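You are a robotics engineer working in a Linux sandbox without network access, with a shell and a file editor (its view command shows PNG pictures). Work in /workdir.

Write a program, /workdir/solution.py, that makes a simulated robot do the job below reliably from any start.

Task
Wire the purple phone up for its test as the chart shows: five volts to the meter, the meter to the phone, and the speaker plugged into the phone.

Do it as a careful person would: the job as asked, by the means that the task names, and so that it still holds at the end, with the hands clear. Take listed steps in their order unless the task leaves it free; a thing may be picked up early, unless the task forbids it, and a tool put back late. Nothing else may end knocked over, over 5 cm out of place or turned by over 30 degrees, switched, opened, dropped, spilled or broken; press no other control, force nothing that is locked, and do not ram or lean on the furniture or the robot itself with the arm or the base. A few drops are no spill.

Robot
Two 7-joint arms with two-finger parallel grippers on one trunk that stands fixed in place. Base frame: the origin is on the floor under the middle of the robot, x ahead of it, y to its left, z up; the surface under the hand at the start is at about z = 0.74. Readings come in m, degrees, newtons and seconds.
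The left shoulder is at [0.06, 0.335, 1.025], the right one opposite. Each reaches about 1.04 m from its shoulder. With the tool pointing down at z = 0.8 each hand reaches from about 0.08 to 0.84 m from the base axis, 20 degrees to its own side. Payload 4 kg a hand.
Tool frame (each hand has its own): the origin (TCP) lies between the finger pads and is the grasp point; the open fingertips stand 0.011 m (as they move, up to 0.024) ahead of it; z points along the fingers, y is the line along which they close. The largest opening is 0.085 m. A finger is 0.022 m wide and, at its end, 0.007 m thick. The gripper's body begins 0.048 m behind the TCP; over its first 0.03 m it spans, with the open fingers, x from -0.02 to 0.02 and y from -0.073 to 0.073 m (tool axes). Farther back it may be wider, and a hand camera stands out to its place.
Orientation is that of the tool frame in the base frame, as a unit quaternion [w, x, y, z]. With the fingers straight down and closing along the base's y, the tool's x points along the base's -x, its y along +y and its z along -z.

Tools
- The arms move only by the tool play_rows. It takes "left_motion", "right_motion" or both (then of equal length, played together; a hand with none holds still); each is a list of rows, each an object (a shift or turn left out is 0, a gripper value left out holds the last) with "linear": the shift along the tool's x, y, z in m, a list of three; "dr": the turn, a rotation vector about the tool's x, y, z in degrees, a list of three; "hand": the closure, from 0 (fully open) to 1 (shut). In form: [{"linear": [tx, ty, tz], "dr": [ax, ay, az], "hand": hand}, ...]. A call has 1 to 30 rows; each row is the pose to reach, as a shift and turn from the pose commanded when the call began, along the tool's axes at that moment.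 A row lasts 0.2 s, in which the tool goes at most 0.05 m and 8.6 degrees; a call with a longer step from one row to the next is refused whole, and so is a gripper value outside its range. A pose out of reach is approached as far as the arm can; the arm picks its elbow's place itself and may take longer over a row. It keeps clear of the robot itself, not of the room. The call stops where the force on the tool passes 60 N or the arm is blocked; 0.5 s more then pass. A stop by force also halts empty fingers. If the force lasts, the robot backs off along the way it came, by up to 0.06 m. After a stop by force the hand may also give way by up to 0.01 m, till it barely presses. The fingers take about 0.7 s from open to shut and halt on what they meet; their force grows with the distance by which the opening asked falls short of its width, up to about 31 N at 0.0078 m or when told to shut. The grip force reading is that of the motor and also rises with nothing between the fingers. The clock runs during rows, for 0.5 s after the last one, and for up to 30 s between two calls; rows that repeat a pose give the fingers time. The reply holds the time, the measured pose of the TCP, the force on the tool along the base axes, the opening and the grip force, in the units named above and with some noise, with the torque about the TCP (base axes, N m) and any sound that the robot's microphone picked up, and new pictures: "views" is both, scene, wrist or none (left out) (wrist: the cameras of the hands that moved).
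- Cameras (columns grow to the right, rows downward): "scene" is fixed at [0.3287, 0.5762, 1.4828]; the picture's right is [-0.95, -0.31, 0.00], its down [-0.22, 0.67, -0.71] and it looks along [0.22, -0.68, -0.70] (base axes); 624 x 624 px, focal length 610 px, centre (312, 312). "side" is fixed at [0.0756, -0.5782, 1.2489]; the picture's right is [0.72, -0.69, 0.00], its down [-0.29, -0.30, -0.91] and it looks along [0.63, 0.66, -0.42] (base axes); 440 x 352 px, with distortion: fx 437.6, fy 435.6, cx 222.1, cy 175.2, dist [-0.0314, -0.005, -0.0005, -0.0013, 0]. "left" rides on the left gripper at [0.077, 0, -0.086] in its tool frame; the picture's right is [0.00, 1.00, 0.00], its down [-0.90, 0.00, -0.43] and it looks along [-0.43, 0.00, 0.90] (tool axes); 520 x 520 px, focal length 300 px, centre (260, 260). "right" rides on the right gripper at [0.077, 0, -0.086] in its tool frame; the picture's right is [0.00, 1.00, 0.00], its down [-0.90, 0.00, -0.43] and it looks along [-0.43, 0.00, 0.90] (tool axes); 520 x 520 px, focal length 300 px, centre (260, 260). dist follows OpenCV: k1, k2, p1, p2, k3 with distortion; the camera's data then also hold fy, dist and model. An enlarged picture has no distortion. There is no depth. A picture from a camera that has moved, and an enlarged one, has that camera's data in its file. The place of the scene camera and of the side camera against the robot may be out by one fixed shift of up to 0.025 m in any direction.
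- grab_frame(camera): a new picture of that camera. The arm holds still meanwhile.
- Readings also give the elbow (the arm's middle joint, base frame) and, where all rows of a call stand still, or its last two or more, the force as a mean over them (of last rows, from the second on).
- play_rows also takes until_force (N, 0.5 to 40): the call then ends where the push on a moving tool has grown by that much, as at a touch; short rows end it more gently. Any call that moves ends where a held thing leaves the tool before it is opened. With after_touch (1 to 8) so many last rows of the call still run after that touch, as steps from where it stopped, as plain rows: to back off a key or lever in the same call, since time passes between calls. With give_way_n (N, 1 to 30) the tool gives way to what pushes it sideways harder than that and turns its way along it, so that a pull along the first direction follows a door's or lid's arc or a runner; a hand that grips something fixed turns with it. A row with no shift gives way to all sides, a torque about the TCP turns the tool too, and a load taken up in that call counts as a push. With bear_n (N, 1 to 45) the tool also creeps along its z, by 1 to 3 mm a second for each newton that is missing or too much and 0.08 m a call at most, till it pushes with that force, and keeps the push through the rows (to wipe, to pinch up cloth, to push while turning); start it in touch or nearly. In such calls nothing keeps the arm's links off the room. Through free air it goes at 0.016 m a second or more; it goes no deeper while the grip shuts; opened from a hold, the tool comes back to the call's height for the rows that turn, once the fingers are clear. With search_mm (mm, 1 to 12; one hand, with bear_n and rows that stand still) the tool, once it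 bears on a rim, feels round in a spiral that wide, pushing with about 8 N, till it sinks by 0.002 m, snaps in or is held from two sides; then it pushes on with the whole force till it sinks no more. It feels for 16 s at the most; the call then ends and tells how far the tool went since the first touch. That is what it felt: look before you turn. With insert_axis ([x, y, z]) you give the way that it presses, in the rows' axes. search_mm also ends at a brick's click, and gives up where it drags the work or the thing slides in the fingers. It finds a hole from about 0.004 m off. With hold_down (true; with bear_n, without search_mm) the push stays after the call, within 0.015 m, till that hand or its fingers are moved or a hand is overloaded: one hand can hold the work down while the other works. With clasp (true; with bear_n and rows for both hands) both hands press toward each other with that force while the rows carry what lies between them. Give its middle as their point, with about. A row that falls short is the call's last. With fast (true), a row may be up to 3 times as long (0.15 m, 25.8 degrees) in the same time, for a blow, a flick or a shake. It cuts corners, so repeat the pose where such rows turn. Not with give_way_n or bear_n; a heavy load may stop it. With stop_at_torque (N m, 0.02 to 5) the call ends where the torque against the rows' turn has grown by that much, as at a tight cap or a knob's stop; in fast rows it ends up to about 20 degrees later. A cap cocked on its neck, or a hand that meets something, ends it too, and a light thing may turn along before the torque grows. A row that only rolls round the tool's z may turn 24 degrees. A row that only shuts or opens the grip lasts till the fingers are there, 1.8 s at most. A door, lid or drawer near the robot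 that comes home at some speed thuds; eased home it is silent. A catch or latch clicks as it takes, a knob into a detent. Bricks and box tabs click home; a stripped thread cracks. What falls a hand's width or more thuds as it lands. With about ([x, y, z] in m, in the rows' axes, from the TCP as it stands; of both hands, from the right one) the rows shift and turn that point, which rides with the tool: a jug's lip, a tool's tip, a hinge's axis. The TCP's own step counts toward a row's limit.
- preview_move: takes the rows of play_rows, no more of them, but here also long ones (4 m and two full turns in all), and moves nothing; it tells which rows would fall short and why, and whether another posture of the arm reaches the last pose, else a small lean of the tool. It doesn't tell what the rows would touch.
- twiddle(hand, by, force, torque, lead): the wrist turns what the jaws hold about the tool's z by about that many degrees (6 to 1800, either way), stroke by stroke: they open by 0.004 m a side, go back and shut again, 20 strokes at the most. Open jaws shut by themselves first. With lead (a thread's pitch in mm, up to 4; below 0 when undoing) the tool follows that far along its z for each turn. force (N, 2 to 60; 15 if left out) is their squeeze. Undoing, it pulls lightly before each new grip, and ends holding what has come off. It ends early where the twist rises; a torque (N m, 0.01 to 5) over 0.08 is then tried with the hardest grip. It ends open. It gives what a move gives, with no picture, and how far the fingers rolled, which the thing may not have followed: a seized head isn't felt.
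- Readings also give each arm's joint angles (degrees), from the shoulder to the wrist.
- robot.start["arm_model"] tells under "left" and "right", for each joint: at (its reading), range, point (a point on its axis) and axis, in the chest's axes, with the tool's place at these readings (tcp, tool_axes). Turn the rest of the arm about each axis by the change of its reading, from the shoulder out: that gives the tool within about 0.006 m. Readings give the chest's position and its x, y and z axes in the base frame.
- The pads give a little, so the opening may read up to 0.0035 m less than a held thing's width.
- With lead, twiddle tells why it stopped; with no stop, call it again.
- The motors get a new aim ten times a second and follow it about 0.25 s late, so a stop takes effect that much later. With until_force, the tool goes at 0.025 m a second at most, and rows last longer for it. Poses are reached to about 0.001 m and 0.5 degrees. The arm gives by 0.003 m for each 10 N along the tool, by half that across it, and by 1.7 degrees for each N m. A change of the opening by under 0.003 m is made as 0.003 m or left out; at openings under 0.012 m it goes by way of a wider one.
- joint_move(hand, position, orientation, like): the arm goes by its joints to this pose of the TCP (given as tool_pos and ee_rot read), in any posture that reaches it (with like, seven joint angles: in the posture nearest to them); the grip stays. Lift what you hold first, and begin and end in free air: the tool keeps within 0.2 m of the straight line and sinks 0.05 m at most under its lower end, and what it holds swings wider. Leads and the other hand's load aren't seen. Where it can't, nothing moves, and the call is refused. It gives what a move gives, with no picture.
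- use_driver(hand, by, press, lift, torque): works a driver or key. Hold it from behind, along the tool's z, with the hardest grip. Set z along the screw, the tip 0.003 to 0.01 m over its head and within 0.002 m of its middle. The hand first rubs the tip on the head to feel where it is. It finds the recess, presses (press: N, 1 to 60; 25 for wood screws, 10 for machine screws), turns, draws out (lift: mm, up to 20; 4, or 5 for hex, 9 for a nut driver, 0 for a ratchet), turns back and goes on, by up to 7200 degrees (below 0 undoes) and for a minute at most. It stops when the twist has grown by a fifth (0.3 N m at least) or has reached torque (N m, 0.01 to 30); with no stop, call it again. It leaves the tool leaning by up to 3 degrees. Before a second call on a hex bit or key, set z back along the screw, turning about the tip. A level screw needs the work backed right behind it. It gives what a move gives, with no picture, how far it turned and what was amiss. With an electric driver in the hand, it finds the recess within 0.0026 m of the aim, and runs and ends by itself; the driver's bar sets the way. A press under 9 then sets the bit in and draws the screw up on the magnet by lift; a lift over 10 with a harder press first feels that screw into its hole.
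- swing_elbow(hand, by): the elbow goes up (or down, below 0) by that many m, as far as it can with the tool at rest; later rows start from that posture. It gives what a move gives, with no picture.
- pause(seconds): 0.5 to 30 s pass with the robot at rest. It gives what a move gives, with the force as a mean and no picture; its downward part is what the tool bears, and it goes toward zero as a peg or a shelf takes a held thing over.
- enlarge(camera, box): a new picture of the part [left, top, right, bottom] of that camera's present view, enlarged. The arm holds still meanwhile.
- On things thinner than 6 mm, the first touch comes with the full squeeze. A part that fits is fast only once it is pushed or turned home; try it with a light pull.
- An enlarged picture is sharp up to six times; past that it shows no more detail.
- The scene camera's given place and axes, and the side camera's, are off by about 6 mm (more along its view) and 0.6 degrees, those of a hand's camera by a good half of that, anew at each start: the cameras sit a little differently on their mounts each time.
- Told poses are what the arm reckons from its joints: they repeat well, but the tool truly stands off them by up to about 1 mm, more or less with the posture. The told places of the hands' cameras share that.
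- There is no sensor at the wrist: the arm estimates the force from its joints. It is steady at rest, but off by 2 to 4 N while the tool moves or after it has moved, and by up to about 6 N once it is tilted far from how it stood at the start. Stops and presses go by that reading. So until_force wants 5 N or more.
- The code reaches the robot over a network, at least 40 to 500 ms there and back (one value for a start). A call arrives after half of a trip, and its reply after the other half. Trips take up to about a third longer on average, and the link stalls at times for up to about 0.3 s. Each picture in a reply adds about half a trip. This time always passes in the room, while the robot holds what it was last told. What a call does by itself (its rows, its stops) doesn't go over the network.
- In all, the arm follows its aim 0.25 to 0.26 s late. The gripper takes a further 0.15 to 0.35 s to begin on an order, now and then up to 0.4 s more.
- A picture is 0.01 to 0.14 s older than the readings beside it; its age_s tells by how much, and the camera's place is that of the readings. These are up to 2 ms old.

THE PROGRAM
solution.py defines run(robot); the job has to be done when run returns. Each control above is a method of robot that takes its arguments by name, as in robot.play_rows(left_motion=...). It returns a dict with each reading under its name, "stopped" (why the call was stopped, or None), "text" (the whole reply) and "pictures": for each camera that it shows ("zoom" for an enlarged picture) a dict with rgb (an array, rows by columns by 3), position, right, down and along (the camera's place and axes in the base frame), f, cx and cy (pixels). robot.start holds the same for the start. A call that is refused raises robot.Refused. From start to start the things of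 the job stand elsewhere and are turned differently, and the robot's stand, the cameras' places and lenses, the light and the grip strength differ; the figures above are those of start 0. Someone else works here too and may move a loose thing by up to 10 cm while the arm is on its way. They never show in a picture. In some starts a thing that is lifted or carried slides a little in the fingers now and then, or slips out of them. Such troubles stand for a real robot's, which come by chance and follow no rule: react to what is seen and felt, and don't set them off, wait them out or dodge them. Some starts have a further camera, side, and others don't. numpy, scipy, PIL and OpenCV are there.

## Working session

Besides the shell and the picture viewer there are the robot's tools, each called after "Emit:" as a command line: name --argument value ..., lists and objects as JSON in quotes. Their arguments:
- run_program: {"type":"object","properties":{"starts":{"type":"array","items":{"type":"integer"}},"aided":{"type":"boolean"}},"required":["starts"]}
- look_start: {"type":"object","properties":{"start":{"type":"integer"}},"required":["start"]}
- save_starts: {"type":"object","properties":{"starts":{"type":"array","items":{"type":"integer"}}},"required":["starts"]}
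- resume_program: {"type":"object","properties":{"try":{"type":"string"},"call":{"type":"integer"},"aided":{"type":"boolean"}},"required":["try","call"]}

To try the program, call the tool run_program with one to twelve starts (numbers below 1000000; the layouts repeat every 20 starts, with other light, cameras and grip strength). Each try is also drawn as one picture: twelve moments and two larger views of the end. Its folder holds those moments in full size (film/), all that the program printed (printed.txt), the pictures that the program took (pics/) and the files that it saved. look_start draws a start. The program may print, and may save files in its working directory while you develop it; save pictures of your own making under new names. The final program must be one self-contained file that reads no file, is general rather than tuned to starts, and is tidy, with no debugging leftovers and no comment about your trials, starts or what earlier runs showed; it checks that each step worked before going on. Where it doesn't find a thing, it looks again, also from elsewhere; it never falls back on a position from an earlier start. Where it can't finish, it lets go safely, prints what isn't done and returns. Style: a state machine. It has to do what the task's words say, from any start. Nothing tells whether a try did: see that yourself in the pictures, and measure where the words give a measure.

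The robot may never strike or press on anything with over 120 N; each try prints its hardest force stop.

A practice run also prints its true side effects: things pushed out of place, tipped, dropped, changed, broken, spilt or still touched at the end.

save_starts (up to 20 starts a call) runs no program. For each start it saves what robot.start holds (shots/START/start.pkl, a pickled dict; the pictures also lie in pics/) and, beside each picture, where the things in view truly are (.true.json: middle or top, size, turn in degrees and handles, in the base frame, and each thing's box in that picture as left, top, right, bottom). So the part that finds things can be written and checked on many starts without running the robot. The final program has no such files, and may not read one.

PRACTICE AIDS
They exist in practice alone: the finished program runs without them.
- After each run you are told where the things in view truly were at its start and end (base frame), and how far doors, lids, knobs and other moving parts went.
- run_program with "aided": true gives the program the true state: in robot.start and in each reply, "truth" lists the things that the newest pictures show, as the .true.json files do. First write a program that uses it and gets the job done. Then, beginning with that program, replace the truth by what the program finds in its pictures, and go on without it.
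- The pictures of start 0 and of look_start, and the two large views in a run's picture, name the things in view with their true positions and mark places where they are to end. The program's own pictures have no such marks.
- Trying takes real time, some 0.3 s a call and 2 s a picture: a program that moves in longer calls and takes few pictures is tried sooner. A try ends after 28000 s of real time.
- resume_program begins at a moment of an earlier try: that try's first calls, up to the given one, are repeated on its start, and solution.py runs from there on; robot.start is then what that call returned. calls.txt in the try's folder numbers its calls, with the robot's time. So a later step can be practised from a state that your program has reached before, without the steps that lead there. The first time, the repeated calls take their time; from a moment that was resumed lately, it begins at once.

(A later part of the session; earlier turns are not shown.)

```bash
cd /workdir && cat parts/a_base.py parts/b_arm.py
```

```text
"""Wires the purple phone up for its test: 5 V -> meter IN, meter OUT -> phone USB, speaker -> jack."""
import functools
import itertools
from dataclasses import dataclass

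import cv2
import numpy as np
from scipy import ndimage, sparse
from scipy.optimize import least_squares
from scipy.spatial import KDTree
from scipy.spatial.transform import Rotation as Rot

MM = 0.001
UP = np.array([0.0, 0.0, 1.0])
NOMINAL_TABLE = 0.74
FULL_OPENING = 0.085


class Trouble(Exception):
    """A step did not work out; the message says what was seen or felt."""


# ---------------------------------------------------------------- geometry

def heading(yaw):
    return np.array([np.cos(np.radians(yaw)), np.sin(np.radians(yaw)), 0.0])


def yaw_of(v):
    return float(np.degrees(np.arctan2(v[1], v[0])))


def wrap(angle):
    return (angle + 180.0) % 360.0 - 180.0


def unit(v):
    return v / np.linalg.norm(v, axis=-1, keepdims=True)


def turn(yaw, pitch=0.0, roll=0.0):
    return Rot.from_euler("ZYX", [yaw, pitch, roll], degrees=True).as_matrix()


def angle_between(a, b):
    return float(np.degrees(Rot.from_matrix(a.T @ b).magnitude()))


def tool_turn(yaw, tilt):
    """Fingers down and leaning their tips ahead by tilt, with the camera trailing."""
    return turn(yaw) @ turn(0.0, 180.0 - tilt)


def grid(*axes):
    return np.stack(np.meshgrid(*axes, indexing="ij"), -1)


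@dataclass
class Pose:
    p: np.ndarray
    R: np.ndarray

    def __matmul__(self, other):
        return Pose(self.p + self.R @ other.p, self.R @ other.R)

    def inverse(self):
        return Pose(-self.R.T @ self.p, self.R.T)

    def out(self, points):
        return np.asarray(points) @ self.R.T + self.p

    def into(self, points):
        return (np.asarray(points) - self.p) @ self.R

    def shifted(self, shift):
        return Pose(self.p + shift, self.R)

    def nudged(self, step):
        """The pose after a shift (mm) and a turn (degrees) along its own axes."""
        step = np.asarray(step, float)
        return self @ Pose(step[:3] * MM, Rot.from_rotvec(step[3:], degrees=True).as_matrix())

    def towards(self, other, share):
        way = Rot.from_matrix(self.R.T @ other.R).as_rotvec()
        return Pose(self.p + share * (other.p - self.p), self.R @ Rot.from_rotvec(share * way).as_matrix())

    @property
    def yaw(self):
        return yaw_of(self.R[:, 0])


class View:
    """A picture with its camera."""

    def __init__(self, picture, correction=None):
        axes = np.column_stack([picture["right"], picture["down"], picture["along"]])
        self.told = Pose(np.array(picture["position"], float), Rot.from_matrix(axes).as_matrix())
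        self.pose = self.told @ correction if correction else self.told
        self.f = float(picture["f"])
        self.centre = np.array([picture["cx"], picture["cy"]]) - 0.5
        self.rgb = np.asarray(picture["rgb"], np.float32)

    def project(self, points):
        local = self.pose.into(points)
        return self.centre + self.f * local[..., :2] / np.maximum(local[..., 2:], 1e-3)

    def ray(self, pixel):
        flat = (np.asarray(pixel, float) - self.centre) / self.f
        return unit(np.concatenate([flat, np.ones_like(flat[..., :1])], -1) @ self.pose.R.T)

    def at_height(self, pixel, z):
        ray = self.ray(pixel)
        return self.pose.p + ray * (z - self.pose.p[2]) / np.minimum(ray[..., 2:], -1e-3)

    def scale(self, point):
        """Pixels to the metre at that point."""
        return self.f / self.pose.into(point)[2]


def sample(image, pixels, outside=0.0):
    """Interpolated values of a one-channel image at an array of (column, row) places."""
    return ndimage.map_coordinates(image, [pixels[..., 1], pixels[..., 0]], order=1, cval=outside)


def blur(image, sigma):
    return cv2.GaussianBlur(image, (0, 0), sigma)


def triangulate(views, pixels):
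    """The point nearest to the rays, and its largest distance from them."""
    across = [np.eye(3) - np.outer(r, r) for r in (v.ray(p) for v, p in zip(views, pixels))]
    point = np.linalg.solve(sum(across), sum(a @ v.pose.p for a, v in zip(across, views)))
    return point, max(np.linalg.norm(a @ (point - v.pose.p)) for a, v in zip(across, views))


# ---------------------------------------------------------------- the arms

class Kinematics:
    """One arm's joints, for choosing postures that stay clear of their limits."""

    def __init__(self, start, name):
        model = start["arm_model"][name]
        chest = Pose(np.array(start["chest position"]), np.array(start["chest axes"]).T)
        self.side = 1.0 if name == "left" else -1.0
        self.zero = np.array(model["at"])
        self.limits = np.array(model["range"])
        self.points = chest.out(model["point"])
        self.axes = unit(np.array(model["axis"]) @ chest.R.T)
        self.tool = Pose(chest.out(model["tcp"]),
                         Rot.from_matrix(chest.R @ np.array(model["tool_axes"]).T).as_matrix())

    def forward(self, joints):
        turns = Rot.from_rotvec(self.axes * (joints - self.zero)[:, None], degrees=True).as_matrix()
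        link, points, axes = Pose(np.zeros(3), np.eye(3)), [], []
        for point, axis, rotation in zip(self.points, self.axes, turns):
            points.append(link.out(point))
            axes.append(link.R @ axis)
            link = link @ Pose(point - rotation @ point, rotation)
        return link @ self.tool, np.array(points), np.array(axes)

    def swivel(self, points):
        """How far the elbow is swung outward from the top, in degrees, with its two directions."""
        reach = unit(points[5] - points[1])
        top = unit(UP - reach * reach[2])
        outward = np.cross(top, reach) * self.side
        elbow = points[3] - points[1]
        return np.degrees(np.arctan2(elbow @ outward, elbow @ top)), top, outward

    def solve(self, pose, swivel):
        """Joint angles for that pose and elbow swivel, or None where it is out of reach."""
        joints = np.array([0.0, 50.0, -55.0, 90.0, 55.0, 55.0, 130.0])
        bearing = yaw_of(pose.p - self.points[1])
        joints[0] = -self.side * bearing - 25.0
        joints[6] += self.side * (bearing - yaw_of(np.cross(pose.R[:, 1], UP)))
        for _ in range(40):
            tool, points, axes = self.forward(joints)
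            now, top, outward = self.swivel(points)
            error = np.r_[(pose.p - tool.p) * 4, Rot.from_matrix(pose.R @ tool.R.T).as_rotvec(),
                          np.radians(swivel - now) * 0.3]
            if np.abs(error).max() < 0.004:
                return wrap(joints)
            sideways = outward * np.cos(np.radians(now)) - top * np.sin(np.radians(now))
            elbow = np.cross(axes, points[3] - points) * (np.arange(7) < 3)[:, None]
            wrist = np.cross(axes, points[5] - points) * (np.arange(7) < 5)[:, None]
            jacobian = np.vstack([np.cross(axes, tool.p - points).T * 4, axes.T, (elbow - 0.6 * wrist) @ sideways * 1.3])
            step = jacobian.T @ np.linalg.solve(jacobian @ jacobian.T + 1e-3 * np.eye(7), error)
            joints = joints + np.degrees(step) / max(1.0, np.abs(step).max() / 0.4)
        return None

    def margin(self, joints):
        """Degrees left to the nearest limit; a nearly straight elbow counts as one."""
        return min((joints - self.limits[:, 0]).min(), (self.limits[:, 1] - joints).min(), joints[3] - 18.0)


class Link:
    """The robot with its newest readings."""

    def __init__(self, robot):
        self.robot = robot
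        self.reply = robot.start

    def call(self, control, **arguments):
        try:
            reply = getattr(self.robot, control)(**arguments)
        except self.robot.Refused as refusal:
            raise Trouble(f"{control} was refused: {refusal}") from refusal
        if "left_tool_pos" in reply:
            self.reply = reply
        return reply


class Arm:
    """One arm with its gripper and its camera."""

    PICTURE = 520

    def __init__(self, link, name):
        self.link, self.name = link, name
        self.model = Kinematics(link.robot.start, name)
        self.told_mount = self.pose.inverse() @ View(link.robot.start["pictures"][name]).told
        self.mount = self.told_mount

    def reading(self, what):
        return self.link.reply[f"{self.name}_{what}"]

    @property
    def pose(self):
        w, x, y, z = self.reading("ee_rot")
        return Pose(np.array(self.reading("tool_pos"), float), Rot.from_quat([x, y, z, w]).as_matrix())

    @property
    def joints(self):
        return np.array(self.reading("joint angles"), float)

    @property
    def opening(self):
        return self.reading("gripper_width")

    def play(self, rows, **options):
        return self.link.call("play_rows", **{f"{self.name}_motion": rows}, **options)

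    def rows_through(self, poses, step):
        """Rows from where the tool is through those poses, none longer than step."""
        start = last = self.pose
        rows = []
        for pose in poses:
            length = max(np.linalg.norm(pose.p - last.p) / step, angle_between(last.R, pose.R) / min(8.0, 400 * step))
            count = int(length) + 1
            for share in np.arange(1, count + 1) / count:
                row = start.inverse() @ last.towards(pose, share)
                rows.append({"linear": row.p.tolist(), "dr": Rot.from_matrix(row.R).as_rotvec(degrees=True).tolist()})
            last = pose
        return rows

    def move(self, *poses, step=0.045, opening=None):
        """Moves through the poses in straight lines, and checks that the last one was reached."""
        rows = self.rows_through(poses, step)
        if len(rows) > 30:
            stages = [[pose] for pose in poses] if len(poses) > 1 else [[self.pose.towards(poses[0], 0.5)], poses]
            for stage in stages:
                self.move(*stage, step=step, opening=opening)
            return
        if opening is not None:
            rows[0]["hand"] = self.closure(opening)
        reply = self.play(rows)
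        if reply["stopped"]:
            raise Trouble(f"the {self.name} arm {reply['stopped']}")
        if np.linalg.norm(self.pose.p - poses[-1].p) > 6 * MM or angle_between(self.pose.R, poses[-1].R) > 3:
            raise Trouble(f"the {self.name} arm fell short of its aim")

    def settle(self, pose):
        """Takes out what is left between the tool and that pose."""
        for _ in range(2):
            if np.linalg.norm(self.pose.p - pose.p) > 0.5 * MM or angle_between(self.pose.R, pose.R) > 0.6:
                self.move(pose)

    def closure(self, opening):
        return float(np.clip(1.0 - opening / FULL_OPENING, 0.0, 1.0))

    def grip(self, opening):
        self.play([{"hand": self.closure(opening)}] * 2)

    def take_posture(self, pose, joints):
        x, y, z, w = Rot.from_matrix(pose.R).as_quat()
        self.link.call("joint_move", hand=self.name, position=pose.p.tolist(),
                       orientation=[w, x, y, z], like=joints.tolist())

    def view(self, picture):
        return View(picture, self.told_mount.inverse() @ self.mount)

    def look(self, point=None, span=None):
        """A picture: the whole view, or enlarged to span metres round a point."""
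        if point is None:
            return self.view(self.link.call("grab_frame", camera=self.name)["pictures"][self.name])
        local = (self.pose @ self.mount).into(point)
        focal = self.link.robot.start["pictures"][self.name]["f"]
        size = int(np.clip(focal * span / local[2], self.PICTURE / 6 + 1, self.PICTURE - 2))
        corner = self.PICTURE / 2 + focal * local[:2] / local[2] - size / 2
        left, top = (int(c) for c in np.clip(corner, 0, self.PICTURE - size))
        reply = self.link.call("enlarge", camera=self.name, box=[left, top, left + size, top + size])
        return self.view(reply["pictures"]["zoom"])

    def aim(self, point, yaw, tilt, distance, below=0.0):
        """The tool pose from which the camera sees that point, below degrees to the free side of its axis."""
        camera = Pose(np.zeros(3), tool_turn(yaw, tilt)) @ self.mount
        sight = camera.R @ [0.0, -np.sin(np.radians(below)), np.cos(np.radians(below))]
        return Pose(point - distance * sight - camera.p, tool_turn(yaw, tilt))
```

```bash
cd /workdir && cat parts/m_cell.py parts/n_hand.py
```

```text
# ---------------------------------------------------------------- both arms at the bench

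class Cell:
    """Moves the arms about the bench, one at a time, and finds the devices."""

    SWIVEL = 45.0
    SAFE_HEIGHT = 0.16

    def __init__(self, robot):
        self.link = Link(robot)
        self.left, self.right = self.arms = [Arm(self.link, name) for name in ("left", "right")]
        self.supply = Device("supply", ("barrel", "barrel"), 48 * MM)
        self.meter = Device("meter", ("barrel", "wide"), 48 * MM)
        self.phone = Device("phone", ("narrow", "jack"), 30 * MM)
        self.bench = None
        self.aimed = set()

    @property
    def table(self):
        return self.bench.pose.p[2] if self.bench else NOMINAL_TABLE

    def reach(self, arm, *poses):
        """The fewest degrees that any joint keeps from its limit at those poses; -1 if out of reach."""
        solutions = [arm.model.solve(pose, self.SWIVEL) for pose in poses]
        return min(-1.0 if joints is None else arm.model.margin(joints) for joints in solutions)

    def take_posture(self, arm, pose):
        joints = arm.model.solve(pose, self.SWIVEL)
        if joints is None:
            raise Trouble(f"the {arm.name} arm has no posture for its aim")
        arm.take_posture(pose, joints)

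    def travel(self, arm, goal, opening=None):
        """Takes the empty hand to goal, over the devices where they are in the way."""
        start, widest = arm.pose, max(arm.opening, opening or 0.0)
        line = [start.towards(goal, share) for share in np.linspace(0, 1, 9)]
        lowest = min(start.p[2], goal.p[2]) - self.table
        if lowest >= self.SAFE_HEIGHT - 5 * MM or (self.bench and lowest > 0.075 and
                                                   all(self.bench.clearance(pose, widest) > 0.012 for pose in line)):
            arm.move(goal, opening=opening)
            return
        above = [pose.shifted(UP * max(self.table + self.SAFE_HEIGHT - pose.p[2], 0.0)) for pose in (start, goal)]
        if opening is not None and opening > arm.opening + 3 * MM:
            arm.move(above[0])
            above = above[1:]
        arm.move(*above, goal, opening=opening)

    def park(self, arm):
        pose = Pose(np.array([0.34, arm.model.side * 0.38, 1.05]), tool_turn(-10 * arm.model.side, 10))
        if np.linalg.norm(arm.pose.p - pose.p) > 0.02:
            self.travel(arm, pose, FULL_OPENING)

    def use(self, arm):
        """Gets the other arm out of this one's way."""
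        self.park(self.right if arm is self.left else self.left)
        return arm

    def calibrate(self, arm):
        for turned in (0, 25, -25):
            if turned:
                arm.move(Pose(arm.pose.p, tool_turn(turned, 0)), opening=FULL_OPENING)
            pads = [PadPicture(arm.look(arm.pose.out([0.008, side * 0.046, -0.008]), 0.05), side) for side in (-1, 1)]
            mount = fit_mount(pads, arm.told_mount)
            if mount:
                arm.mount = mount
                return
        print(f"The {arm.name} camera is used as told: its pads weren't seen clearly.")

    def find_row(self):
        """Rough poses of the supply, the meter and the phone."""
        views = []
        for x, y, tilt in ((0.40, 0.18, 20), (0.34, 0.22, 10), (0.46, 0.15, 30)):
            for arm in self.arms:
                self.travel(arm, Pose(np.array([x, arm.model.side * y, 1.05]), tool_turn(0, tilt)), FULL_OPENING)
                views.append(arm.look())
            supply, phone, speaker = (find_device(views, colour, NOMINAL_TABLE + SOCKET_HEIGHT)
                                      for colour in ("blue", "purple", "teal"))
            if supply is not None and phone is not None:
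                yaw = yaw_of(supply - (phone - 0.014 * heading(0) if speaker is None else speaker)) - 90
                supply, phone = supply - 0.043 * heading(yaw), phone - 0.056 * heading(yaw)
                return [Pose(point, turn(yaw)) for point in (supply, (supply + phone) / 2, phone)]
        raise Trouble("the supply and the phone weren't both seen")

    def measure(self, arm, device, guess):
        """Finds the device's sockets, and returns the pictures that showed them."""
        for swing, tilt, distance, span in ((20, 22, 0.21, 0.15), (14, 30, 0.23, 0.19), (26, 15, 0.24, 0.24)):
            views = []
            for side in (1, -1):
                self.travel(arm, arm.aim(guess.p, guess.yaw + side * swing, tilt, distance))
                views.append(arm.look(guess.p, span))
            device.pose = locate_face(views, device, guess)
            if device.pose and arm not in self.aimed:
                self.travel(arm, arm.aim(device.pose.p, guess.yaw, 20, 0.38))
                arm.mount = fit_camera_turn(arm, views + [arm.look(device.pose.p, 0.13)], device)
                self.aimed.add(arm)
                device.pose = locate_face(views, device, device.pose)
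            if device.pose:
                return views
        raise Trouble(f"the sockets of the {device.name} weren't found")

    def picture(self, arm, point, span):
        """An enlarged picture, taken again while the bench is washed out in it."""
        views = []
        for _ in range(5):
            views.append(arm.look(point, span))
            if bench_colour(views[-1]).min() < 228:
                break
        return min(views, key=lambda view: bench_colour(view).min())

    def survey(self, arm, shift=0.0):
        """A plan of all the leads, seen from above the middle of the bench."""
        facing = tool_turn(self.bench.yaw, 0)
        poses = [Pose(self.bench.at(x, shift - 0.04, z) - facing @ arm.mount.p, facing)
                 for x, z in ((-0.20, 0.42), (-0.21, 0.39), (-0.23, 0.36))]
        self.travel(self.use(arm), next((pose for pose in poses if self.reach(arm, pose) > 5), poses[-1]), FULL_OPENING)
        return Plan(self.bench, [self.picture(arm, self.bench.at(-0.135, y), 0.38) for y in (0.085, -0.17)], 0.7 * MM)


# ---------------------------------------------------------------- handling

class Handler:
    """Takes up plugs and cables, carries them, and pushes plugs home."""

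    def __init__(self, cell):
        self.cell, self.bench = cell, cell.bench
        self.table = {arm: cell.table for arm in cell.arms}
        self.holding = None

    def feasible(self, grasp, *goals):
        """Whether the hand can get to that grasp, and from there to those poses."""
        tool = grasp.tool(self.table[grasp.arm])
        way = [tool.shifted(UP * height) for height in (0.0, HOVER, 0.08, 0.12)]
        return (all(self.bench.clearance(pose, grasp.opening) > 2.5 * MM for pose in way)
                and self.cell.reach(grasp.arm, tool, tool.shifted(UP * self.cell.SAFE_HEIGHT), *goals) > 6)

    def look_again(self, grasp):
        """From just above, corrects the grasp to where its thing now lies."""
        height = 0.9 * grasp.kind.height if grasp.kind else CABLE / 2
        view = self.cell.picture(grasp.arm, grasp.spot.p, 0.085)
        plan = Plan(self.bench, [view], 0.35 * MM, grasp.spot.p, height)
        if grasp.kind:
            spots = [plug.pose for plug in find_plugs(plan, grasp.colour) if plug.kind == grasp.kind and plug.score > 0.55]
        else:
            spots = [follow_cable(plan, grasp.colour, grasp.spot)]
        for spot in spots:
            if spot and np.linalg.norm(spot.p - grasp.spot.p) < 10 * MM and abs(wrap(spot.yaw - grasp.spot.yaw)) < 20:
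                note('refined', grasp.spot.into(spot.p) / MM, wrap(spot.yaw - grasp.spot.yaw))
                grasp.spot = spot
                return
        raise Trouble(f"the {grasp.colour} lead is no longer where it was seen")

    def touch_down(self, arm, goal):
        """Lowers the tool to goal, whose height it finds by touching the table."""
        arm.move(goal.shifted(UP * 14 * MM))
        arm.settle(goal.shifted(UP * 14 * MM))
        way = [goal.shifted(UP * 4 * MM), goal.shifted(UP * -4 * MM)]
        rows = arm.rows_through(way[:1], 4 * MM)
        rows += arm.rows_through(way, MM)[-9:]
        touched = arm.play(rows, until_force=7)["stopped"]
        height = arm.pose.p[2] - goal.p[2]
        note('touch', round(height / MM, 2), touched, arm.reading('wrist_force'))
        if not touched or height > 3 * MM:
            raise Trouble("the fingers didn't come down on the bare table")
        self.table[arm] += height
        arm.move(goal.shifted(UP * (height + 0.7 * MM)))

    def take(self, grasp):
        arm = self.cell.use(grasp.arm)
        self.cell.travel(arm, grasp.tool(self.table[arm] + HOVER), grasp.opening)
        self.look_again(grasp)
        if self.bench.clearance(grasp.tool(self.table[arm]), grasp.opening) < MM:
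            raise Trouble(f"the {grasp.colour} lead lies too near a device")
        self.touch_down(arm, grasp.tool(self.table[arm]))
        self.holding = grasp
        arm.grip(0.0)
        note('grip', arm.opening, arm.reading('gripper_force'))
        self.check_grip(grasp)

    def check_grip(self, grasp):
        if not max(grasp.width - 3 * MM, 1.2 * MM) < grasp.arm.opening < grasp.width + 1.5 * MM:
            raise Trouble(f"the fingers don't hold the {grasp.colour} lead as meant: they are {grasp.arm.opening / MM:.1f} mm apart")

    def let_go(self, arm, gap=8 * MM):
        arm.grip(max(arm.opening + gap, 13 * MM))
        self.holding = None
        arm.move(arm.pose.shifted(UP * 30 * MM), step=0.015)

    def lay(self, grasp, goal, trail):
        """Lifts what is held, and lays it down at goal with a last stretch along trail."""
        arm, start = grasp.arm, grasp.arm.pose
        away = -heading(self.bench.yaw) * np.clip(self.bench.pose.into(start.p)[0] + 0.17, 0.0, 0.04)
        lifted = start.shifted(away + UP * 0.11)
        arm.move(start.shifted(away + UP * 0.03), lifted, step=0.02)
        above = goal.shifted(UP * 0.11 - trail)
        arm.move(above, step=0.025)
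        self.check_grip(grasp)
        arm.move(goal.shifted(UP * 0.05 - 0.7 * trail), goal.shifted(UP * 0.015 - 0.2 * trail), goal.shifted(UP * 2 * MM), step=0.015)
        self.let_go(arm)

    def held_pose(self, grasp):
        """The gripped plug in the tool frame: the pads have centred and squared it."""
        tool = grasp.arm.pose
        middle = tool.into(np.r_[grasp.spot.p[:2], self.table[grasp.arm] + grasp.kind.height / 2])
        return Pose(middle * [1, 0, 1], tool_turn(0, grasp.tilt).T)

    @staticmethod
    def before(socket, kind, held, gap):
        """The tool's pose with the plug's tip that far before the socket."""
        return socket.shifted(-socket.R[:, 0] * (HALF_BODY + kind.tip + gap)) @ held.inverse()

    def bring(self, grasp, held, socket, run_up):
        arm, start = grasp.arm, grasp.arm.pose
        staging = self.before(socket, grasp.kind, held, run_up)
        high = staging.p[2] + 0.02
        away = -heading(self.bench.yaw) * np.clip(self.bench.pose.into(grasp.spot.p)[0] + 0.06, 0.0, 0.04)
        arm.move(start.shifted(UP * 0.012), start.shifted(away + UP * (high - start.p[2])), staging.shifted(UP * 0.02),
                 self.before(socket, grasp.kind, held, 0.02), step=0.02)
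        self.check_grip(grasp)

    def press(self, grasp, held, socket):
        arm = grasp.arm
        arm.move(self.before(socket, grasp.kind, held, 4 * MM), step=0.01)
        arm.settle(self.before(socket, grasp.kind, held, 4 * MM))
        axis = (arm.pose.R.T @ socket.R[:, 0]).tolist()
        for force, search in ((22, {"search_mm": 5}), (34, {}), (45, {})):
            reply = arm.play([{}] * (3 if search else 8), bear_n=force, insert_axis=axis, **search)
            off = socket.into((arm.pose @ held).out([HALF_BODY, 0, 0]))
            note('press', force, (off / MM).round(1), reply['stopped'], [l for l in reply['text'].split('\n') if 'heard' in l or 'since' in l], arm.reading('wrist_force'))
            if "snap" in reply["text"] or off[0] < 2 * MM - grasp.kind.tip:
                break
        return "snap" in reply["text"], off
```

```bash
cd /workdir && cat parts/p_job.py dbg.py parts/f_bench.py parts/k_grasp.py
```

```text
# ---------------------------------------------------------------- the job

@dataclass
class Joint:
    """One plug-and-socket connection of the chart."""
    name: str
    kind: Kind
    socket: Pose
    made: bool = False


class Job:
    """The state machine: each state is a method that returns the next one."""

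    MAX_SETBACKS = 14

    def __init__(self, robot):
        self.cell = Cell(robot)
        self.joints = []
        self.moved = []
        self.setbacks = 0
        self.handler = self.plan = self.grasp = self.joint = self.held = None

    def run(self):
        state = self.prepare
        while state:
            note('---', state.__name__, self.cell.link.reply['time_s'])
            try:
                state = state()
            except Trouble as trouble:
                print(f"Setback: {trouble}.")
                note('SETBACK', trouble)
                self.setbacks += 1
                state = self.recover if self.handler and self.setbacks <= self.MAX_SETBACKS else None

    def prepare(self):
        for arm in self.cell.arms:
            self.cell.take_posture(arm, Pose(np.array([0.40, arm.model.side * 0.18, 1.05]), tool_turn(0, 20)))
            self.cell.calibrate(arm)
        return self.find_sockets

    def find_sockets(self):
        cell = self.cell
        supply, meter, phone = cell.find_row()
        cell.measure(cell.use(cell.right), cell.phone, phone)
        views = cell.measure(cell.use(cell.left), cell.supply, supply)
        cell.measure(cell.left, cell.meter, meter)
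        note('heights', [round(d.pose.p[2] / MM, 1) for d in (cell.supply, cell.meter, cell.phone)])
        five_volts = min((1, -1), key=lambda side: sum(label_width(view, cell.supply.socket(side)) for view in views))
        cell.bench = Bench(cell.supply, cell.meter, cell.phone)
        self.handler = Handler(cell)
        self.joints = [Joint("red lead to the meter's IN", BARREL, cell.meter.socket(1)),
                       Joint("red lead to the supply's 5 V", BARREL, cell.supply.socket(five_volts)),
                       Joint("white lead to the meter's OUT", WIDE, cell.meter.socket(-1)),
                       Joint("white lead to the phone's USB", NARROW, cell.phone.socket(1)),
                       Joint("speaker's lead to the phone's jack", JACK, cell.phone.socket(-1))]
        return self.survey

    def open_joints(self, colour):
        return [joint for joint in self.joints if joint.kind.colour == colour and not joint.made]

    def loose(self, colour):
        return not any(joint.made for joint in self.joints if joint.kind.colour == colour)

    def lane(self, colour):
        """The bench's y of the sockets that the lead goes to."""
        return [self.cell.bench.pose.into(joint.socket.p)[1] for joint in self.joints if joint.kind.colour == colour]

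    def survey(self):
        colour = next((colour for colour in COLOURS if self.open_joints(colour)), None)
        if colour is None:
            return self.finish
        self.plan = self.cell.survey(self.cell.left if colour != "green" else self.cell.right)
        snapshot(self)
        for other in self.in_the_way(colour):
            if self.choose_relay(other):
                return self.relay
        if self.choose_plug(colour):
            return self.pick
        if self.choose_relay(colour):
            return self.relay
        raise Trouble(f"no way to take the {colour} lead was seen")

    def lies_in(self, colour, low, high):
        x, y = self.plan.flat(self.plan.masks[colour]).T
        return ((x > -0.21) & (low < y) & (y < high)).sum() * self.plan.pixel ** 2 > 30 * MM ** 2

    def covered(self, colour, by):
        line = self.plan.trace(colour)
        return sample(self.plan.masks[by].astype(float), self.plan.cell(line)).sum() * 2 * MM

    def in_the_way(self, colour):
        """The leads to lay elsewhere before this one is wired, the likeliest first."""
        if colour == "green" or not self.loose(colour) or len(self.moved) >= 5:
            return []
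        later = COLOURS[COLOURS.index(colour) + 1]
        lane, later_lane = self.lane(colour), self.lane(later)
        masks = self.plan.masks
        crossing = max(self.covered(colour, later), self.covered(later, colour)) > 2 * MM
        on_top = crossing and self.covered(later, colour) > self.covered(colour, later)
        blocked = self.lies_in(later, min(lane) - 0.02, max(lane) + 0.03)
        note('way', crossing, on_top, blocked, self.covered(colour, later), self.covered(later, colour))
        if not blocked and (on_top or not crossing):
            return []
        order = [later, colour]
        if on_top or (not crossing and self.lies_in(colour, min(later_lane) - 0.02, max(later_lane) + 0.01)):
            order.reverse()
        return sorted(order, key=self.moved.count)

    def arms_for(self, point):
        return self.cell.arms if self.cell.bench.pose.into(point)[1] > -0.08 else self.cell.arms[::-1]

    def choose_relay(self, colour):
        """Picks a piece of that lead's cable to take, and where to lay it, so that the lead comes to its lane."""
        bench, line = self.cell.bench, self.plan.trace(colour)
        if len(line) < 50:
            return False
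        bend = len(line) // 2
        now = Pose(line[bend], turn(yaw_of(line[0] + line[-1] - 2 * line[bend])))
        home = Pose(bench.at(-0.225, np.mean(self.lane(colour)) + {"red": 0.055, "white": -0.004, "green": -0.075}[colour], self.plan.height), bench.pose.R)
        if colour == "green":
            home = home.shifted(0.025 * heading(bench.yaw))
        for index in sorted(range(24, len(line) - 24, 3), key=lambda index: abs(index - bend)):
            for tilt, flip, arm in itertools.product((0, 20), (1, -1), self.arms_for(line[index])):
                grasp = Grasp(arm, colour, Pose(line[index], turn(yaw_of(flip * (line[index + 4] - line[index - 4])))), tilt)
                if grasp.room(self.plan) < 1.5 * MM:
                    break
                tool = grasp.tool(self.handler.table[arm])
                goal = home @ now.inverse() @ tool
                trail = 0.05 * unit((goal.p - home.out([0.08, 0, 0])) * [1, 1, 0])
                if self.handler.feasible(grasp, goal, tool.towards(goal, 0.5), goal.shifted(UP * 0.11 - trail)):
                    self.grasp, self.goal, self.trail = grasp, goal, trail
                    note('relay', colour, index, len(line), arm.name, tilt, bench.pose.into(tool.p), bench.pose.into(goal.p))
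                    return True
        return False

    def relay(self):
        self.moved.append(self.grasp.colour)
        self.handler.take(self.grasp)
        self.handler.lay(self.grasp, self.goal, self.trail)
        return self.survey

    def choose_plug(self, colour):
        """Picks a plug of that lead which can be taken and brought to its socket."""
        bench, joints = self.cell.bench, self.open_joints(colour)
        plugs = [plug for plug in find_plugs(self.plan, colour) if plug.score > 0.55 and bench.distance(plug.pose.p) > 8 * MM]
        note('plugs', [(p.kind.name, round(p.score, 2), (bench.pose.into(p.pose.p)[:2] / MM).round(), round(wrap(p.pose.yaw - bench.yaw))) for p in plugs])
        pairs = [(joint, plug) for joint in joints for plug in plugs if plug.kind == joint.kind]
        if colour == "red" and len(joints) == 2 == len(plugs):
            left = heading(yaw_of(plugs[0].pose.R[:, 0] + plugs[1].pose.R[:, 0]) + 90)
            pairs = list(zip(sorted(joints, key=lambda joint: bench.pose.into(joint.socket.p)[1]), sorted(plugs, key=lambda plug: plug.pose.p @ left)))
        for tilt, (joint, plug) in itertools.product((10, 18), pairs):
            for arm in self.arms_for(joint.socket.p):
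                grasp = Grasp(arm, colour, plug.pose, tilt, plug.kind)
                tool = grasp.tool(self.handler.table[arm])
                goal = joint.socket @ plug.pose.inverse() @ tool
                note('  try', joint.name, arm.name, tilt, round(grasp.room(self.plan) / MM, 1), round(bench.clearance(tool, grasp.opening) / MM, 1))
                if grasp.room(self.plan) > MM and self.handler.feasible(grasp, goal, tool.towards(goal, 0.5)):
                    self.grasp, self.joint = grasp, joint
                    return True
        return False

    def pick(self):
        self.handler.take(self.grasp)
        self.held = self.handler.held_pose(self.grasp)
        peek(self, 'taken')
        return self.carry

    def carry(self):
        first = len(self.open_joints(self.grasp.colour)) == 2
        self.handler.bring(self.grasp, self.held, self.joint.socket, 0.10 if first else 0.035)
        peek(self, 'carried')
        return self.insert

    def insert(self):
        snapped, off = self.handler.press(self.grasp, self.held, self.joint.socket)
        peek(self, 'pressed')
        if not snapped:
            raise Trouble(f"the {self.joint.name} didn't snap in")
        self.handler.let_go(self.grasp.arm, 6 * MM)
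        peek(self, 'released')
        self.joint.made = True
        return self.survey

    def recover(self):
        grasp = self.handler.holding
        if grasp:
            arm = grasp.arm
            if arm.opening > 1.2 * MM and arm.pose.p[2] > self.cell.table + 0.035:
                back = arm.pose.shifted(-heading(self.cell.bench.yaw) * np.clip(self.cell.bench.pose.into(arm.pose.p)[0] + 0.08, 0, 0.06))
                arm.move(back, back.shifted(UP * (grasp.tool(self.handler.table[arm] + 4 * MM).p[2] - back.p[2])), step=0.015)
            self.handler.let_go(arm)
        return self.survey

    def finish(self):
        for arm in self.cell.arms:
            self.cell.park(arm)


def run(robot):
    Job(robot).run()


import pickle, builtins, sys
LOG = open('log.txt', 'w'); DATA = []
np.set_printoptions(suppress=True, precision=3, linewidth=200, legacy='1.25')
def note(*a): builtins.print(*a, file=LOG, flush=True)
def keep(tag, arm, v, **k):
    DATA.append(dict(tag=tag, arm=arm.name, rgb=v.rgb.astype(np.uint8), told=(v.pose.p, v.pose.R), f=v.f, centre=v.centre, tool=(arm.pose.p, arm.pose.R), opening=arm.opening, truth=arm.link.reply.get('truth'), time=arm.link.reply['time_s'], **k))
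def snapshot(job):
    p = job.plan; im = np.dstack([p.seen * 60.] * 3)
    for c, col in (('red', (0, 0, 255)), ('green', (0, 255, 0)), ('white', (255, 255, 255))): im += p.leads[c][..., None] * np.array(col) * (.4 + .6 * p.masks[c][..., None])
    cv2.imwrite(f"plan_{int(job.cell.link.reply['time_s']):04d}.png", im.clip(0, 255).astype('uint8')[::-1, ::-1])
def peek(job, tag):
    g = job.grasp; arm = g.arm; P = arm.pose @ job.held if tag != 'released' else job.joint.socket.shifted(-job.joint.socket.R[:, 0] * HALF_BODY)
    v = arm.look(P.p, .055); keep(tag, arm, v, kind=g.kind.name, plug=(P.p, P.R), socket=(job.joint.socket.p, job.joint.socket.R), bench=[d.pose.p for d in (job.cell.supply, job.cell.meter, job.cell.phone)])
    T = [t for t in arm.link.reply.get('truth') or [] if g.kind.name in t['name'] and 'plug' in t['name']]
    if T:
        t = min(T, key=lambda t: np.linalg.norm(P.p - t['centre'])); o = dict(barrel=0, wide=.5, narrow=2, jack=-2)[g.kind.name]
        note('   truth', tag, (P.into(t['centre']) / MM + [o, 0, 0]).round(1), round(wrap(t['yaw'] + 90 - P.yaw)), t['tilt'])
_run = run
def run(robot):
    try: _run(robot)
    finally: pickle.dump(DATA, open('data3.pkl', 'wb'))


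# ---------------------------------------------------------------- the bench and what the hand may hit

@functools.lru_cache(maxsize=None)
def hand_points(opening_mm):
    """Points all over the outside of the gripper, its camera and the wrist, in the tool frame."""
    half, tip = opening_mm / 2, fingertip(opening_mm * MM) / MM
    boxes = [(-11, 11, half, half + 7, tip - 39, tip), (-7.5, 7.5, half, half + 13, tip - 39, tip - 6),
             (-7.5, 7.5, half, half + 20, tip - 39, tip - 24), (-14, 14, half, half + 32, tip - 62, tip - 37),
             (-20, 20, 0, 73, -95, -38), (-37, 37, 0, 37, -160, -95), (-54, -28, 0, 16, -120, -82),
             (35, 105, 0, 25, -125, -78), (35, 80, 0, 45, -175, -120), (-55, 55, 0, 55, -300, -160)]
    points = []
    for box in boxes:
        spacing = 6 if box[4] > -70 else 15
        block = grid(*(np.linspace(a, b, int((b - a) / spacing) + 2) for a, b in zip(box[::2], box[1::2])))
        skin = np.ones(block.shape[:3], bool)
        skin[1:-1, 1:-1, 1:-1] = False
        points += [block[skin], block[skin] * [1, -1, 1]]
    return np.concatenate(points) * MM


class Bench:
    """The row of devices. Its frame lies on the table under the meter's sockets, x into the faces, y to the left."""

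    def __init__(self, supply, meter, phone):
        devices = (supply, meter, phone)
        height = np.mean([device.pose.p[2] for device in devices])
        facing = turn(yaw_of(supply.pose.p - phone.pose.p) - 90)
        for device in devices:
            device.pose = Pose(np.r_[device.pose.p[:2], height], facing)
        self.pose = meter.pose.shifted(-SOCKET_HEIGHT * UP)
        left, right = (self.pose.into(device.pose.p)[1] / MM for device in (supply, phone))
        self.boxes = MM * np.array([
            [[0, left - 48, 0], [72, left + 48, 101]],          # supply
            [[0, -48, 0], [72, 48, 101]],                       # meter
            [[0, right - 32, 35], [137, right + 38, 51]],       # phone
            [[9, right - 38, 0], [130, right + 44, 47]],        # its stand
            [[0, right - 168, 0], [62, right - 86, 96]],        # speaker
            [[150, -450, 0], [200, 300, 480]]])                 # chart

    @property
    def yaw(self):
        return self.pose.yaw

    def at(self, x, y, z=0.0):
        return self.pose.out([x, y, z])

    def distance(self, points):
        """From each point to the nearest device; below zero inside one."""
        local = self.pose.into(points)[..., None, :]
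        beyond = np.maximum(self.boxes[:, 0] - local, local - self.boxes[:, 1])
        return (np.linalg.norm(np.maximum(beyond, 0), axis=-1) + np.minimum(beyond.max(-1), 0)).min(-1)

    def clearance(self, tool, opening):
        return self.distance(tool.out(hand_points(round(opening / MM)))).min()

    def hides(self, camera, points):
        """Which of the points lie behind or in a device, as seen from that place."""
        start, hidden = self.pose.into(camera), np.zeros(points.shape[:-1], bool)
        way = self.pose.into(points) - start
        way[np.abs(way) < 1e-9] = 1e-9
        for low, high in self.boxes:
            first, second = (low - 2 * MM - start) / way, (high + 2 * MM - start) / way
            hidden |= np.minimum(first, second).max(-1) < np.minimum(np.maximum(first, second).min(-1), 1.0)
        return hidden


# ---------------------------------------------------------------- where to take hold

HOVER = 35 * MM


@dataclass
class Grasp:
    """A way to take a plug or a piece of cable that lies along spot's x axis."""
    arm: Arm
    colour: str
    spot: Pose
    tilt: float
    kind: Kind = None

    @property
    def width(self):
        return self.kind.width if self.kind else CABLE

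    @property
    def opening(self):
        return self.width + (11 * MM if self.kind else 12 * MM)

    def tool(self, table):
        """The tool's pose with the pads' rear corners on the table."""
        facing = tool_turn(self.spot.yaw, self.tilt)
        corner = self.spot.p - heading(self.spot.yaw) * (HALF_BODY + 0.5 * MM if self.kind else PAD_HALF_WIDTH)
        return Pose(np.r_[corner[:2], table] - facing @ [PAD_HALF_WIDTH, 0.0, fingertip(self.width)], facing)

    def room(self, plan):
        """How far the fingers keep from any lead, and the gap between them from the other leads."""
        along = np.arange(-15, 12, 2) * MM
        fingers, gap = (self.spot.out(grid(along, across, [0.0]).reshape(-1, 3)) for across in (
            np.outer((-1, 1), self.opening / 2 + np.arange(0, 13, 2) * MM).ravel(),
            np.linspace(-self.opening / 2, self.opening / 2, 11)))
        others = plan.others(self.colour)
        return min(plan.room(fingers, others | plan.masks[self.colour]), plan.room(gap, others))


def follow_cable(plan, colour, spot):
    """The pose of the piece of cable that lies at about that spot, or None."""
    local = spot.into(plan.points[plan.masks[colour]])
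    local = local[(np.abs(local[:, 0]) < 11 * MM) & (np.abs(local[:, 1]) < 9 * MM)]
    if not 40 * MM ** 2 < len(local) * plan.pixel ** 2 < 170 * MM ** 2 or np.ptp(local[:, 0]) < 18 * MM:
        return None
    slope, offset = np.polyfit(local[:, 0], local[:, 1], 1)
    return spot.nudged([0, offset / MM, 0, 0, 0, np.degrees(np.arctan(slope))])
```

```bash
cd /workdir && cat parts/g_leads.py parts/c_colour.py
```

```text
# ---------------------------------------------------------------- leads and plugs

@dataclass(frozen=True)
class Kind:
    """A kind of plug: its lead's colour, its body's width and height, and its metal tip's length."""
    name: str
    colour: str
    width: float
    height: float
    tip: float


BARREL = Kind("barrel", "red", 11 * MM, 11 * MM, 10 * MM)
WIDE = Kind("wide", "white", 16 * MM, 9 * MM, 9 * MM)
NARROW = Kind("narrow", "white", 12 * MM, 8 * MM, 6 * MM)
JACK = Kind("jack", "green", 9.5 * MM, 9.5 * MM, 14 * MM)
KINDS = (BARREL, WIDE, NARROW, JACK)
COLOURS = ("red", "white", "green")
HALF_BODY = 13 * MM
CABLE = 4 * MM


@dataclass
class Plug:
    """A plug as seen: the middle of its body, with x toward its tip."""
    kind: Kind
    pose: Pose
    score: float


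def disc(diameter):
    size = int(diameter) | 1
    return cv2.getStructuringElement(cv2.MORPH_ELLIPSE, (size, size))


def grown(mask, radius):
    return cv2.dilate(mask.astype(np.uint8), disc(2 * radius + 1)) > 0


def strong_colour(rgb, colour):
    """From 0 to 1: how clearly each pixel of a picture without colour cast is red, or green."""
    red, green, blue = np.moveaxis(rgb + 8, -1, 0)
    excess = red / np.maximum(green, blue) if colour == "red" else green / np.maximum(red, 1.1 * blue)
    return np.clip((np.log(excess) - 0.05) / (0.7 if colour == "red" else 0.4), 0, 1)


class Plan:
    """The table from straight above, in the bench's frame, with how much each place looks like each lead."""

    FRONT, LEFT, RIGHT, BACK = -0.297, 0.233, -0.375, 0.065

    def __init__(self, bench, views, pixel, around=None, height=4.5 * MM):
        self.bench, self.pixel, self.height = bench, pixel, height
        self.low, high = np.array([self.FRONT, self.RIGHT]), np.array([self.BACK, self.LEFT])
        if around is not None:
            self.low, high = bench.pose.into(around)[:2] - 0.055, bench.pose.into(around)[:2] + 0.055
        flat = grid(*(np.arange(a, b, pixel) for a, b in zip(self.low, high)))
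        self.points = bench.pose.out(np.dstack([flat, np.full(flat.shape[:2], height)]))
        on_table = (flat[..., 0] > self.FRONT) & (flat[..., 1] < self.LEFT)
        self.leads = {colour: np.zeros(flat.shape[:2], np.float32) for colour in COLOURS}
        self.seen = np.zeros(flat.shape[:2], bool)
        for view in views:
            pixels = view.project(self.points).astype(np.float32)
            seen = on_table & (pixels.min(-1) > 1) & (pixels.max(-1) < len(view.rgb) - 2)
            seen &= ~bench.hides(view.pose.p, self.points)
            if seen.sum() > 100:
                rgb = cv2.remap(blur(view.rgb, 0.6), pixels[..., 0], pixels[..., 1], cv2.INTER_LINEAR)
                for colour, likeness in self.classify(rgb, seen).items():
                    self.leads[colour] = np.maximum(self.leads[colour], likeness * seen)
                self.seen |= seen
        self.masks = {colour: self.blobs(colour) for colour in COLOURS}
        for colour in COLOURS:
            self.masks[colour] = self.longest(colour)

    def classify(self, rgb, seen):
        cast = np.median(rgb[seen], axis=0)
        leads = {colour: strong_colour(rgb / cast * cast.mean(), colour) for colour in ("red", "green")}
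        light = rgb[..., cast.argsort()[:2]].mean(2)
        bare = seen & ~grown(np.maximum(leads["red"], leads["green"]) > 0.3, 2 * MM / self.pixel)
        nearest = ndimage.distance_transform_edt(~bare, return_distances=False, return_indices=True)
        ground = cv2.medianBlur(light[tuple(nearest)].astype(np.uint8), int(0.045 / self.pixel) | 1) + 1.0
        ground = np.maximum(ground, 0.87 * np.median(light[seen]))
        leads["white"] = np.clip(np.log((light + 1) / ground) / np.clip(np.log(256 / ground), 0.04, 0.22), 0, 1)
        return leads

    def cell(self, points):
        """Column and row of those points."""
        return ((self.bench.pose.into(points)[..., :2] - self.low) / self.pixel)[..., ::-1]

    def blobs(self, colour):
        likely = blur(self.leads[colour], 0.5 * MM / self.pixel)
        labels, count = ndimage.label(likely > 0.45)
        sure = ndimage.sum(likely > 0.7, labels, np.arange(count + 1)) * self.pixel ** 2 > 20 * MM ** 2
        return sure[labels] & (labels > 0)

    def longest(self, colour):
        """The blobs of that colour that are long, or join a long one under another lead."""
        own = self.masks[colour]
        labels, _ = ndimage.label(self.bridged(colour))
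        lengths = [0.0] + [np.hypot(rows.stop - rows.start, columns.stop - columns.start) * self.pixel
                           for rows, columns in ndimage.find_objects(labels)]
        return own & (np.array(lengths) > 0.055)[labels]

    def bridged(self, colour):
        """The lead with the places where it may run on under another one."""
        own = self.masks[colour]
        return grown(own | (self.others(colour) & (self.distance(own) < 12 * MM)), 2 * MM / self.pixel)

    def others(self, colour):
        return np.any([mask for name, mask in self.masks.items() if name != colour], axis=0)

    def distance(self, mask):
        """From each place to the nearest one in the mask."""
        if not mask.any():
            return np.ones(mask.shape, np.float32)
        return cv2.distanceTransform((~mask).astype(np.uint8), cv2.DIST_L2, 5) * self.pixel

    def flat(self, mask):
        """The (x, y) of the mask's places in the bench's frame."""
        return self.low + np.argwhere(mask) * self.pixel

    def trace(self, colour):
        """Points 2 mm apart along the lead from end to end, or none."""
        labels, count = ndimage.label(self.bridged(colour))
        if not count:
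            return np.zeros((0, 3))
        cells = np.argwhere(labels[::2, ::2] == 1 + np.bincount(labels.ravel())[1:].argmax()) * 2
        toll = 1 + 4 * np.exp(-self.distance(~self.masks[colour])[tuple(cells.T)] / MM)
        a, b = KDTree(cells).query_pairs(3, output_type="ndarray").T
        graph = sparse.csr_matrix((np.linalg.norm(cells[a] - cells[b], axis=1) * (toll[a] + toll[b]), (a, b)), (len(cells),) * 2)
        ends = [toll.argmin()]
        for _ in range(2):
            hops = sparse.csgraph.dijkstra(graph, False, ends[-1], unweighted=True)
            ends.append(np.where(np.isfinite(hops) & (toll < 3), hops, 0).argmax())
        before = sparse.csgraph.dijkstra(graph, False, ends[-2], return_predecessors=True)[1]
        path = ends[-1:]
        while before[path[-1]] >= 0:
            path.append(before[path[-1]])
        line = ndimage.gaussian_filter1d(self.points[tuple(cells[path].T)], 2.5, axis=0, mode="nearest")
        length = np.r_[0, np.linalg.norm(np.diff(line, axis=0), axis=1).cumsum()]
        return np.column_stack([np.interp(np.arange(0, length[-1], 2 * MM), length, column) for column in line.T])

    def room(self, points, mask):
        """How far those points keep from the mask."""
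        return sample(self.distance(mask), self.cell(points), 1.0).min(-1)


@functools.lru_cache(maxsize=None)
def plug_pattern(kind):
    """Groups of points that have the lead's colour, and of points just beside them that don't."""
    half, sides = kind.width / 2 / MM - (0.6 if kind.colour == "white" else 0.0), (-1, 1)
    along = np.linspace(-11, 11, 12)
    pairs = [[((x, side * (half - 1.3)), (x, side * (half + 1.3))) for x in along] for side in sides]
    pairs.append([((-11.7, side * y), (-14.5, side * (y + 1))) for y in (3.6, half - 1) for side in sides])
    pairs.append([((11.7, y), (14.5 if kind.colour != "white" else 16 + kind.tip / MM, y))
                  for y in np.linspace(-half + 1.5, half - 1.5, 5)])
    pairs.append([((x, 0), (x, side * 5.5)) for x in np.linspace(-25, -17, 5) for side in sides])
    pairs.append([((x, 0), (x + 48, side * 1.5)) for x in np.linspace(-20, -14, 4) for side in sides])
    groups = np.array([[k == group for group, points in enumerate(pairs) for _ in points] for k in range(len(pairs))])
    points = np.array(sum(pairs, [])) * MM
    return points[:, 0], points[:, 1], (groups / groups.sum(1, keepdims=True)).T


def plug_contrast(plan, image, kind, places):
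    """How well such a plug fits at each (x, y, yaw) of the bench's frame, for each part of its outline."""
    inside, outside, groups = plug_pattern(kind)
    cos, sin = np.cos(places[..., 2:]), np.sin(places[..., 2:])
    values = []
    for x, y in (inside.T, outside.T):
        flat = np.stack([places[..., :1] + cos * x - sin * y, places[..., 1:2] + sin * x + cos * y], -1)
        values.append(sample(image, ((flat - plan.low) / plan.pixel)[..., ::-1]))
    return (values[0] - values[1]) @ groups


def find_plugs(plan, colour):
    """The plugs of that lead that show in the plan, best first."""
    image = blur(plan.leads[colour], 0.5 * MM / plan.pixel)
    depth = blur(plan.distance(~plan.masks[colour]), 1.0)
    labels, count = ndimage.label(depth > 3.4 * MM)
    found = []
    for middle in ndimage.center_of_mass(depth, labels, range(1, count + 1)):
        for kind in (kind for kind in KINDS if kind.colour == colour):
            yaw, along, across = np.moveaxis(grid(np.radians(np.arange(0, 360, 6)), np.arange(-12, 13, 1.5) * MM,
                                                  np.arange(-2, 3) * MM), -1, 0)
            x, y = plan.low + np.array(middle) * plan.pixel
            places = np.stack([x + along * np.cos(yaw) - across * np.sin(yaw),
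                               y + along * np.sin(yaw) + across * np.cos(yaw), yaw], -1).reshape(-1, 3)
            for step in (0.6, 0.3, 0.15, 0.0):
                scores = plug_contrast(plan, image, kind, places).mean(-1)
                best = places[scores.argmax()]
                places = best + grid(*[np.arange(-3, 4)] * 3).reshape(-1, 3) * [MM, MM, 0.04] * step
            pose = plan.bench.pose @ Pose(np.r_[best[:2], kind.height / 2], turn(np.degrees(best[2])))
            found.append(Plug(kind, pose, scores.max()))
    plugs = []
    for plug in sorted(found, key=lambda plug: -plug.score):
        if plug.score > 0.4 and all(np.linalg.norm(plug.pose.p - other.pose.p) > 10 * MM for other in plugs):
            plugs.append(plug)
    return plugs


# ---------------------------------------------------------------- colours

HUES = {"red": 0, "green": 128, "teal": 184, "blue": 214, "purple": 272}


def bench_colour(view):
    """The colour of the bare bench: the commonest light, nearly grey one in view."""
    pixels = view.rgb[::4, ::4].reshape(-1, 3)
    light = pixels.mean(1)
    grey = (np.ptp(pixels, axis=1) < 0.25 * light) & (light > 0.6 * np.percentile(light, 90))
    return np.median(pixels[grey] if grey.sum() > 50 else pixels, axis=0)


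def hue_mask(view, colour, cast):
    """Where the picture, freed of the camera's colour cast, has that colour."""
    hue, saturation, value = cv2.split(cv2.cvtColor(blur(view.rgb, 1.0) / cast * cast.mean(), cv2.COLOR_RGB2HSV))
    return (np.abs(wrap(hue - HUES[colour])) < 15) & (saturation > 0.3) & (saturation * value > 18)


def find_device(views, colour, height):
    """Roughly where the middle of the device of that colour is, or None."""
    best, most = None, 0.0
    for view in views:
        mask = hue_mask(view, colour, bench_colour(view)).astype(np.uint8)
        count, labels = cv2.connectedComponents(cv2.dilate(mask, np.ones((5, 5), np.uint8)))
        for label in range(1, count):
            outline = cv2.convexHull(np.argwhere((labels == label) & (mask > 0))[:, ::-1].astype(np.int32))
            moments = cv2.moments(outline)
            if moments["m00"] < 100:
                continue
            middle = view.at_height(np.array([moments["m10"], moments["m01"]]) / moments["m00"], height)
            area = moments["m00"] / view.scale(middle) ** 2
            cut = outline.min() < 2 or outline.max() > len(mask) - 3
            weight = area * view.scale(middle) ** 0.5 * (0.3 if cut else 1.0)
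            if 0.3 < middle[0] < 1.0 and abs(middle[1]) < 0.55 and 0.002 < area < 0.04 and weight > most:
                best, most = middle, weight
    return best
```

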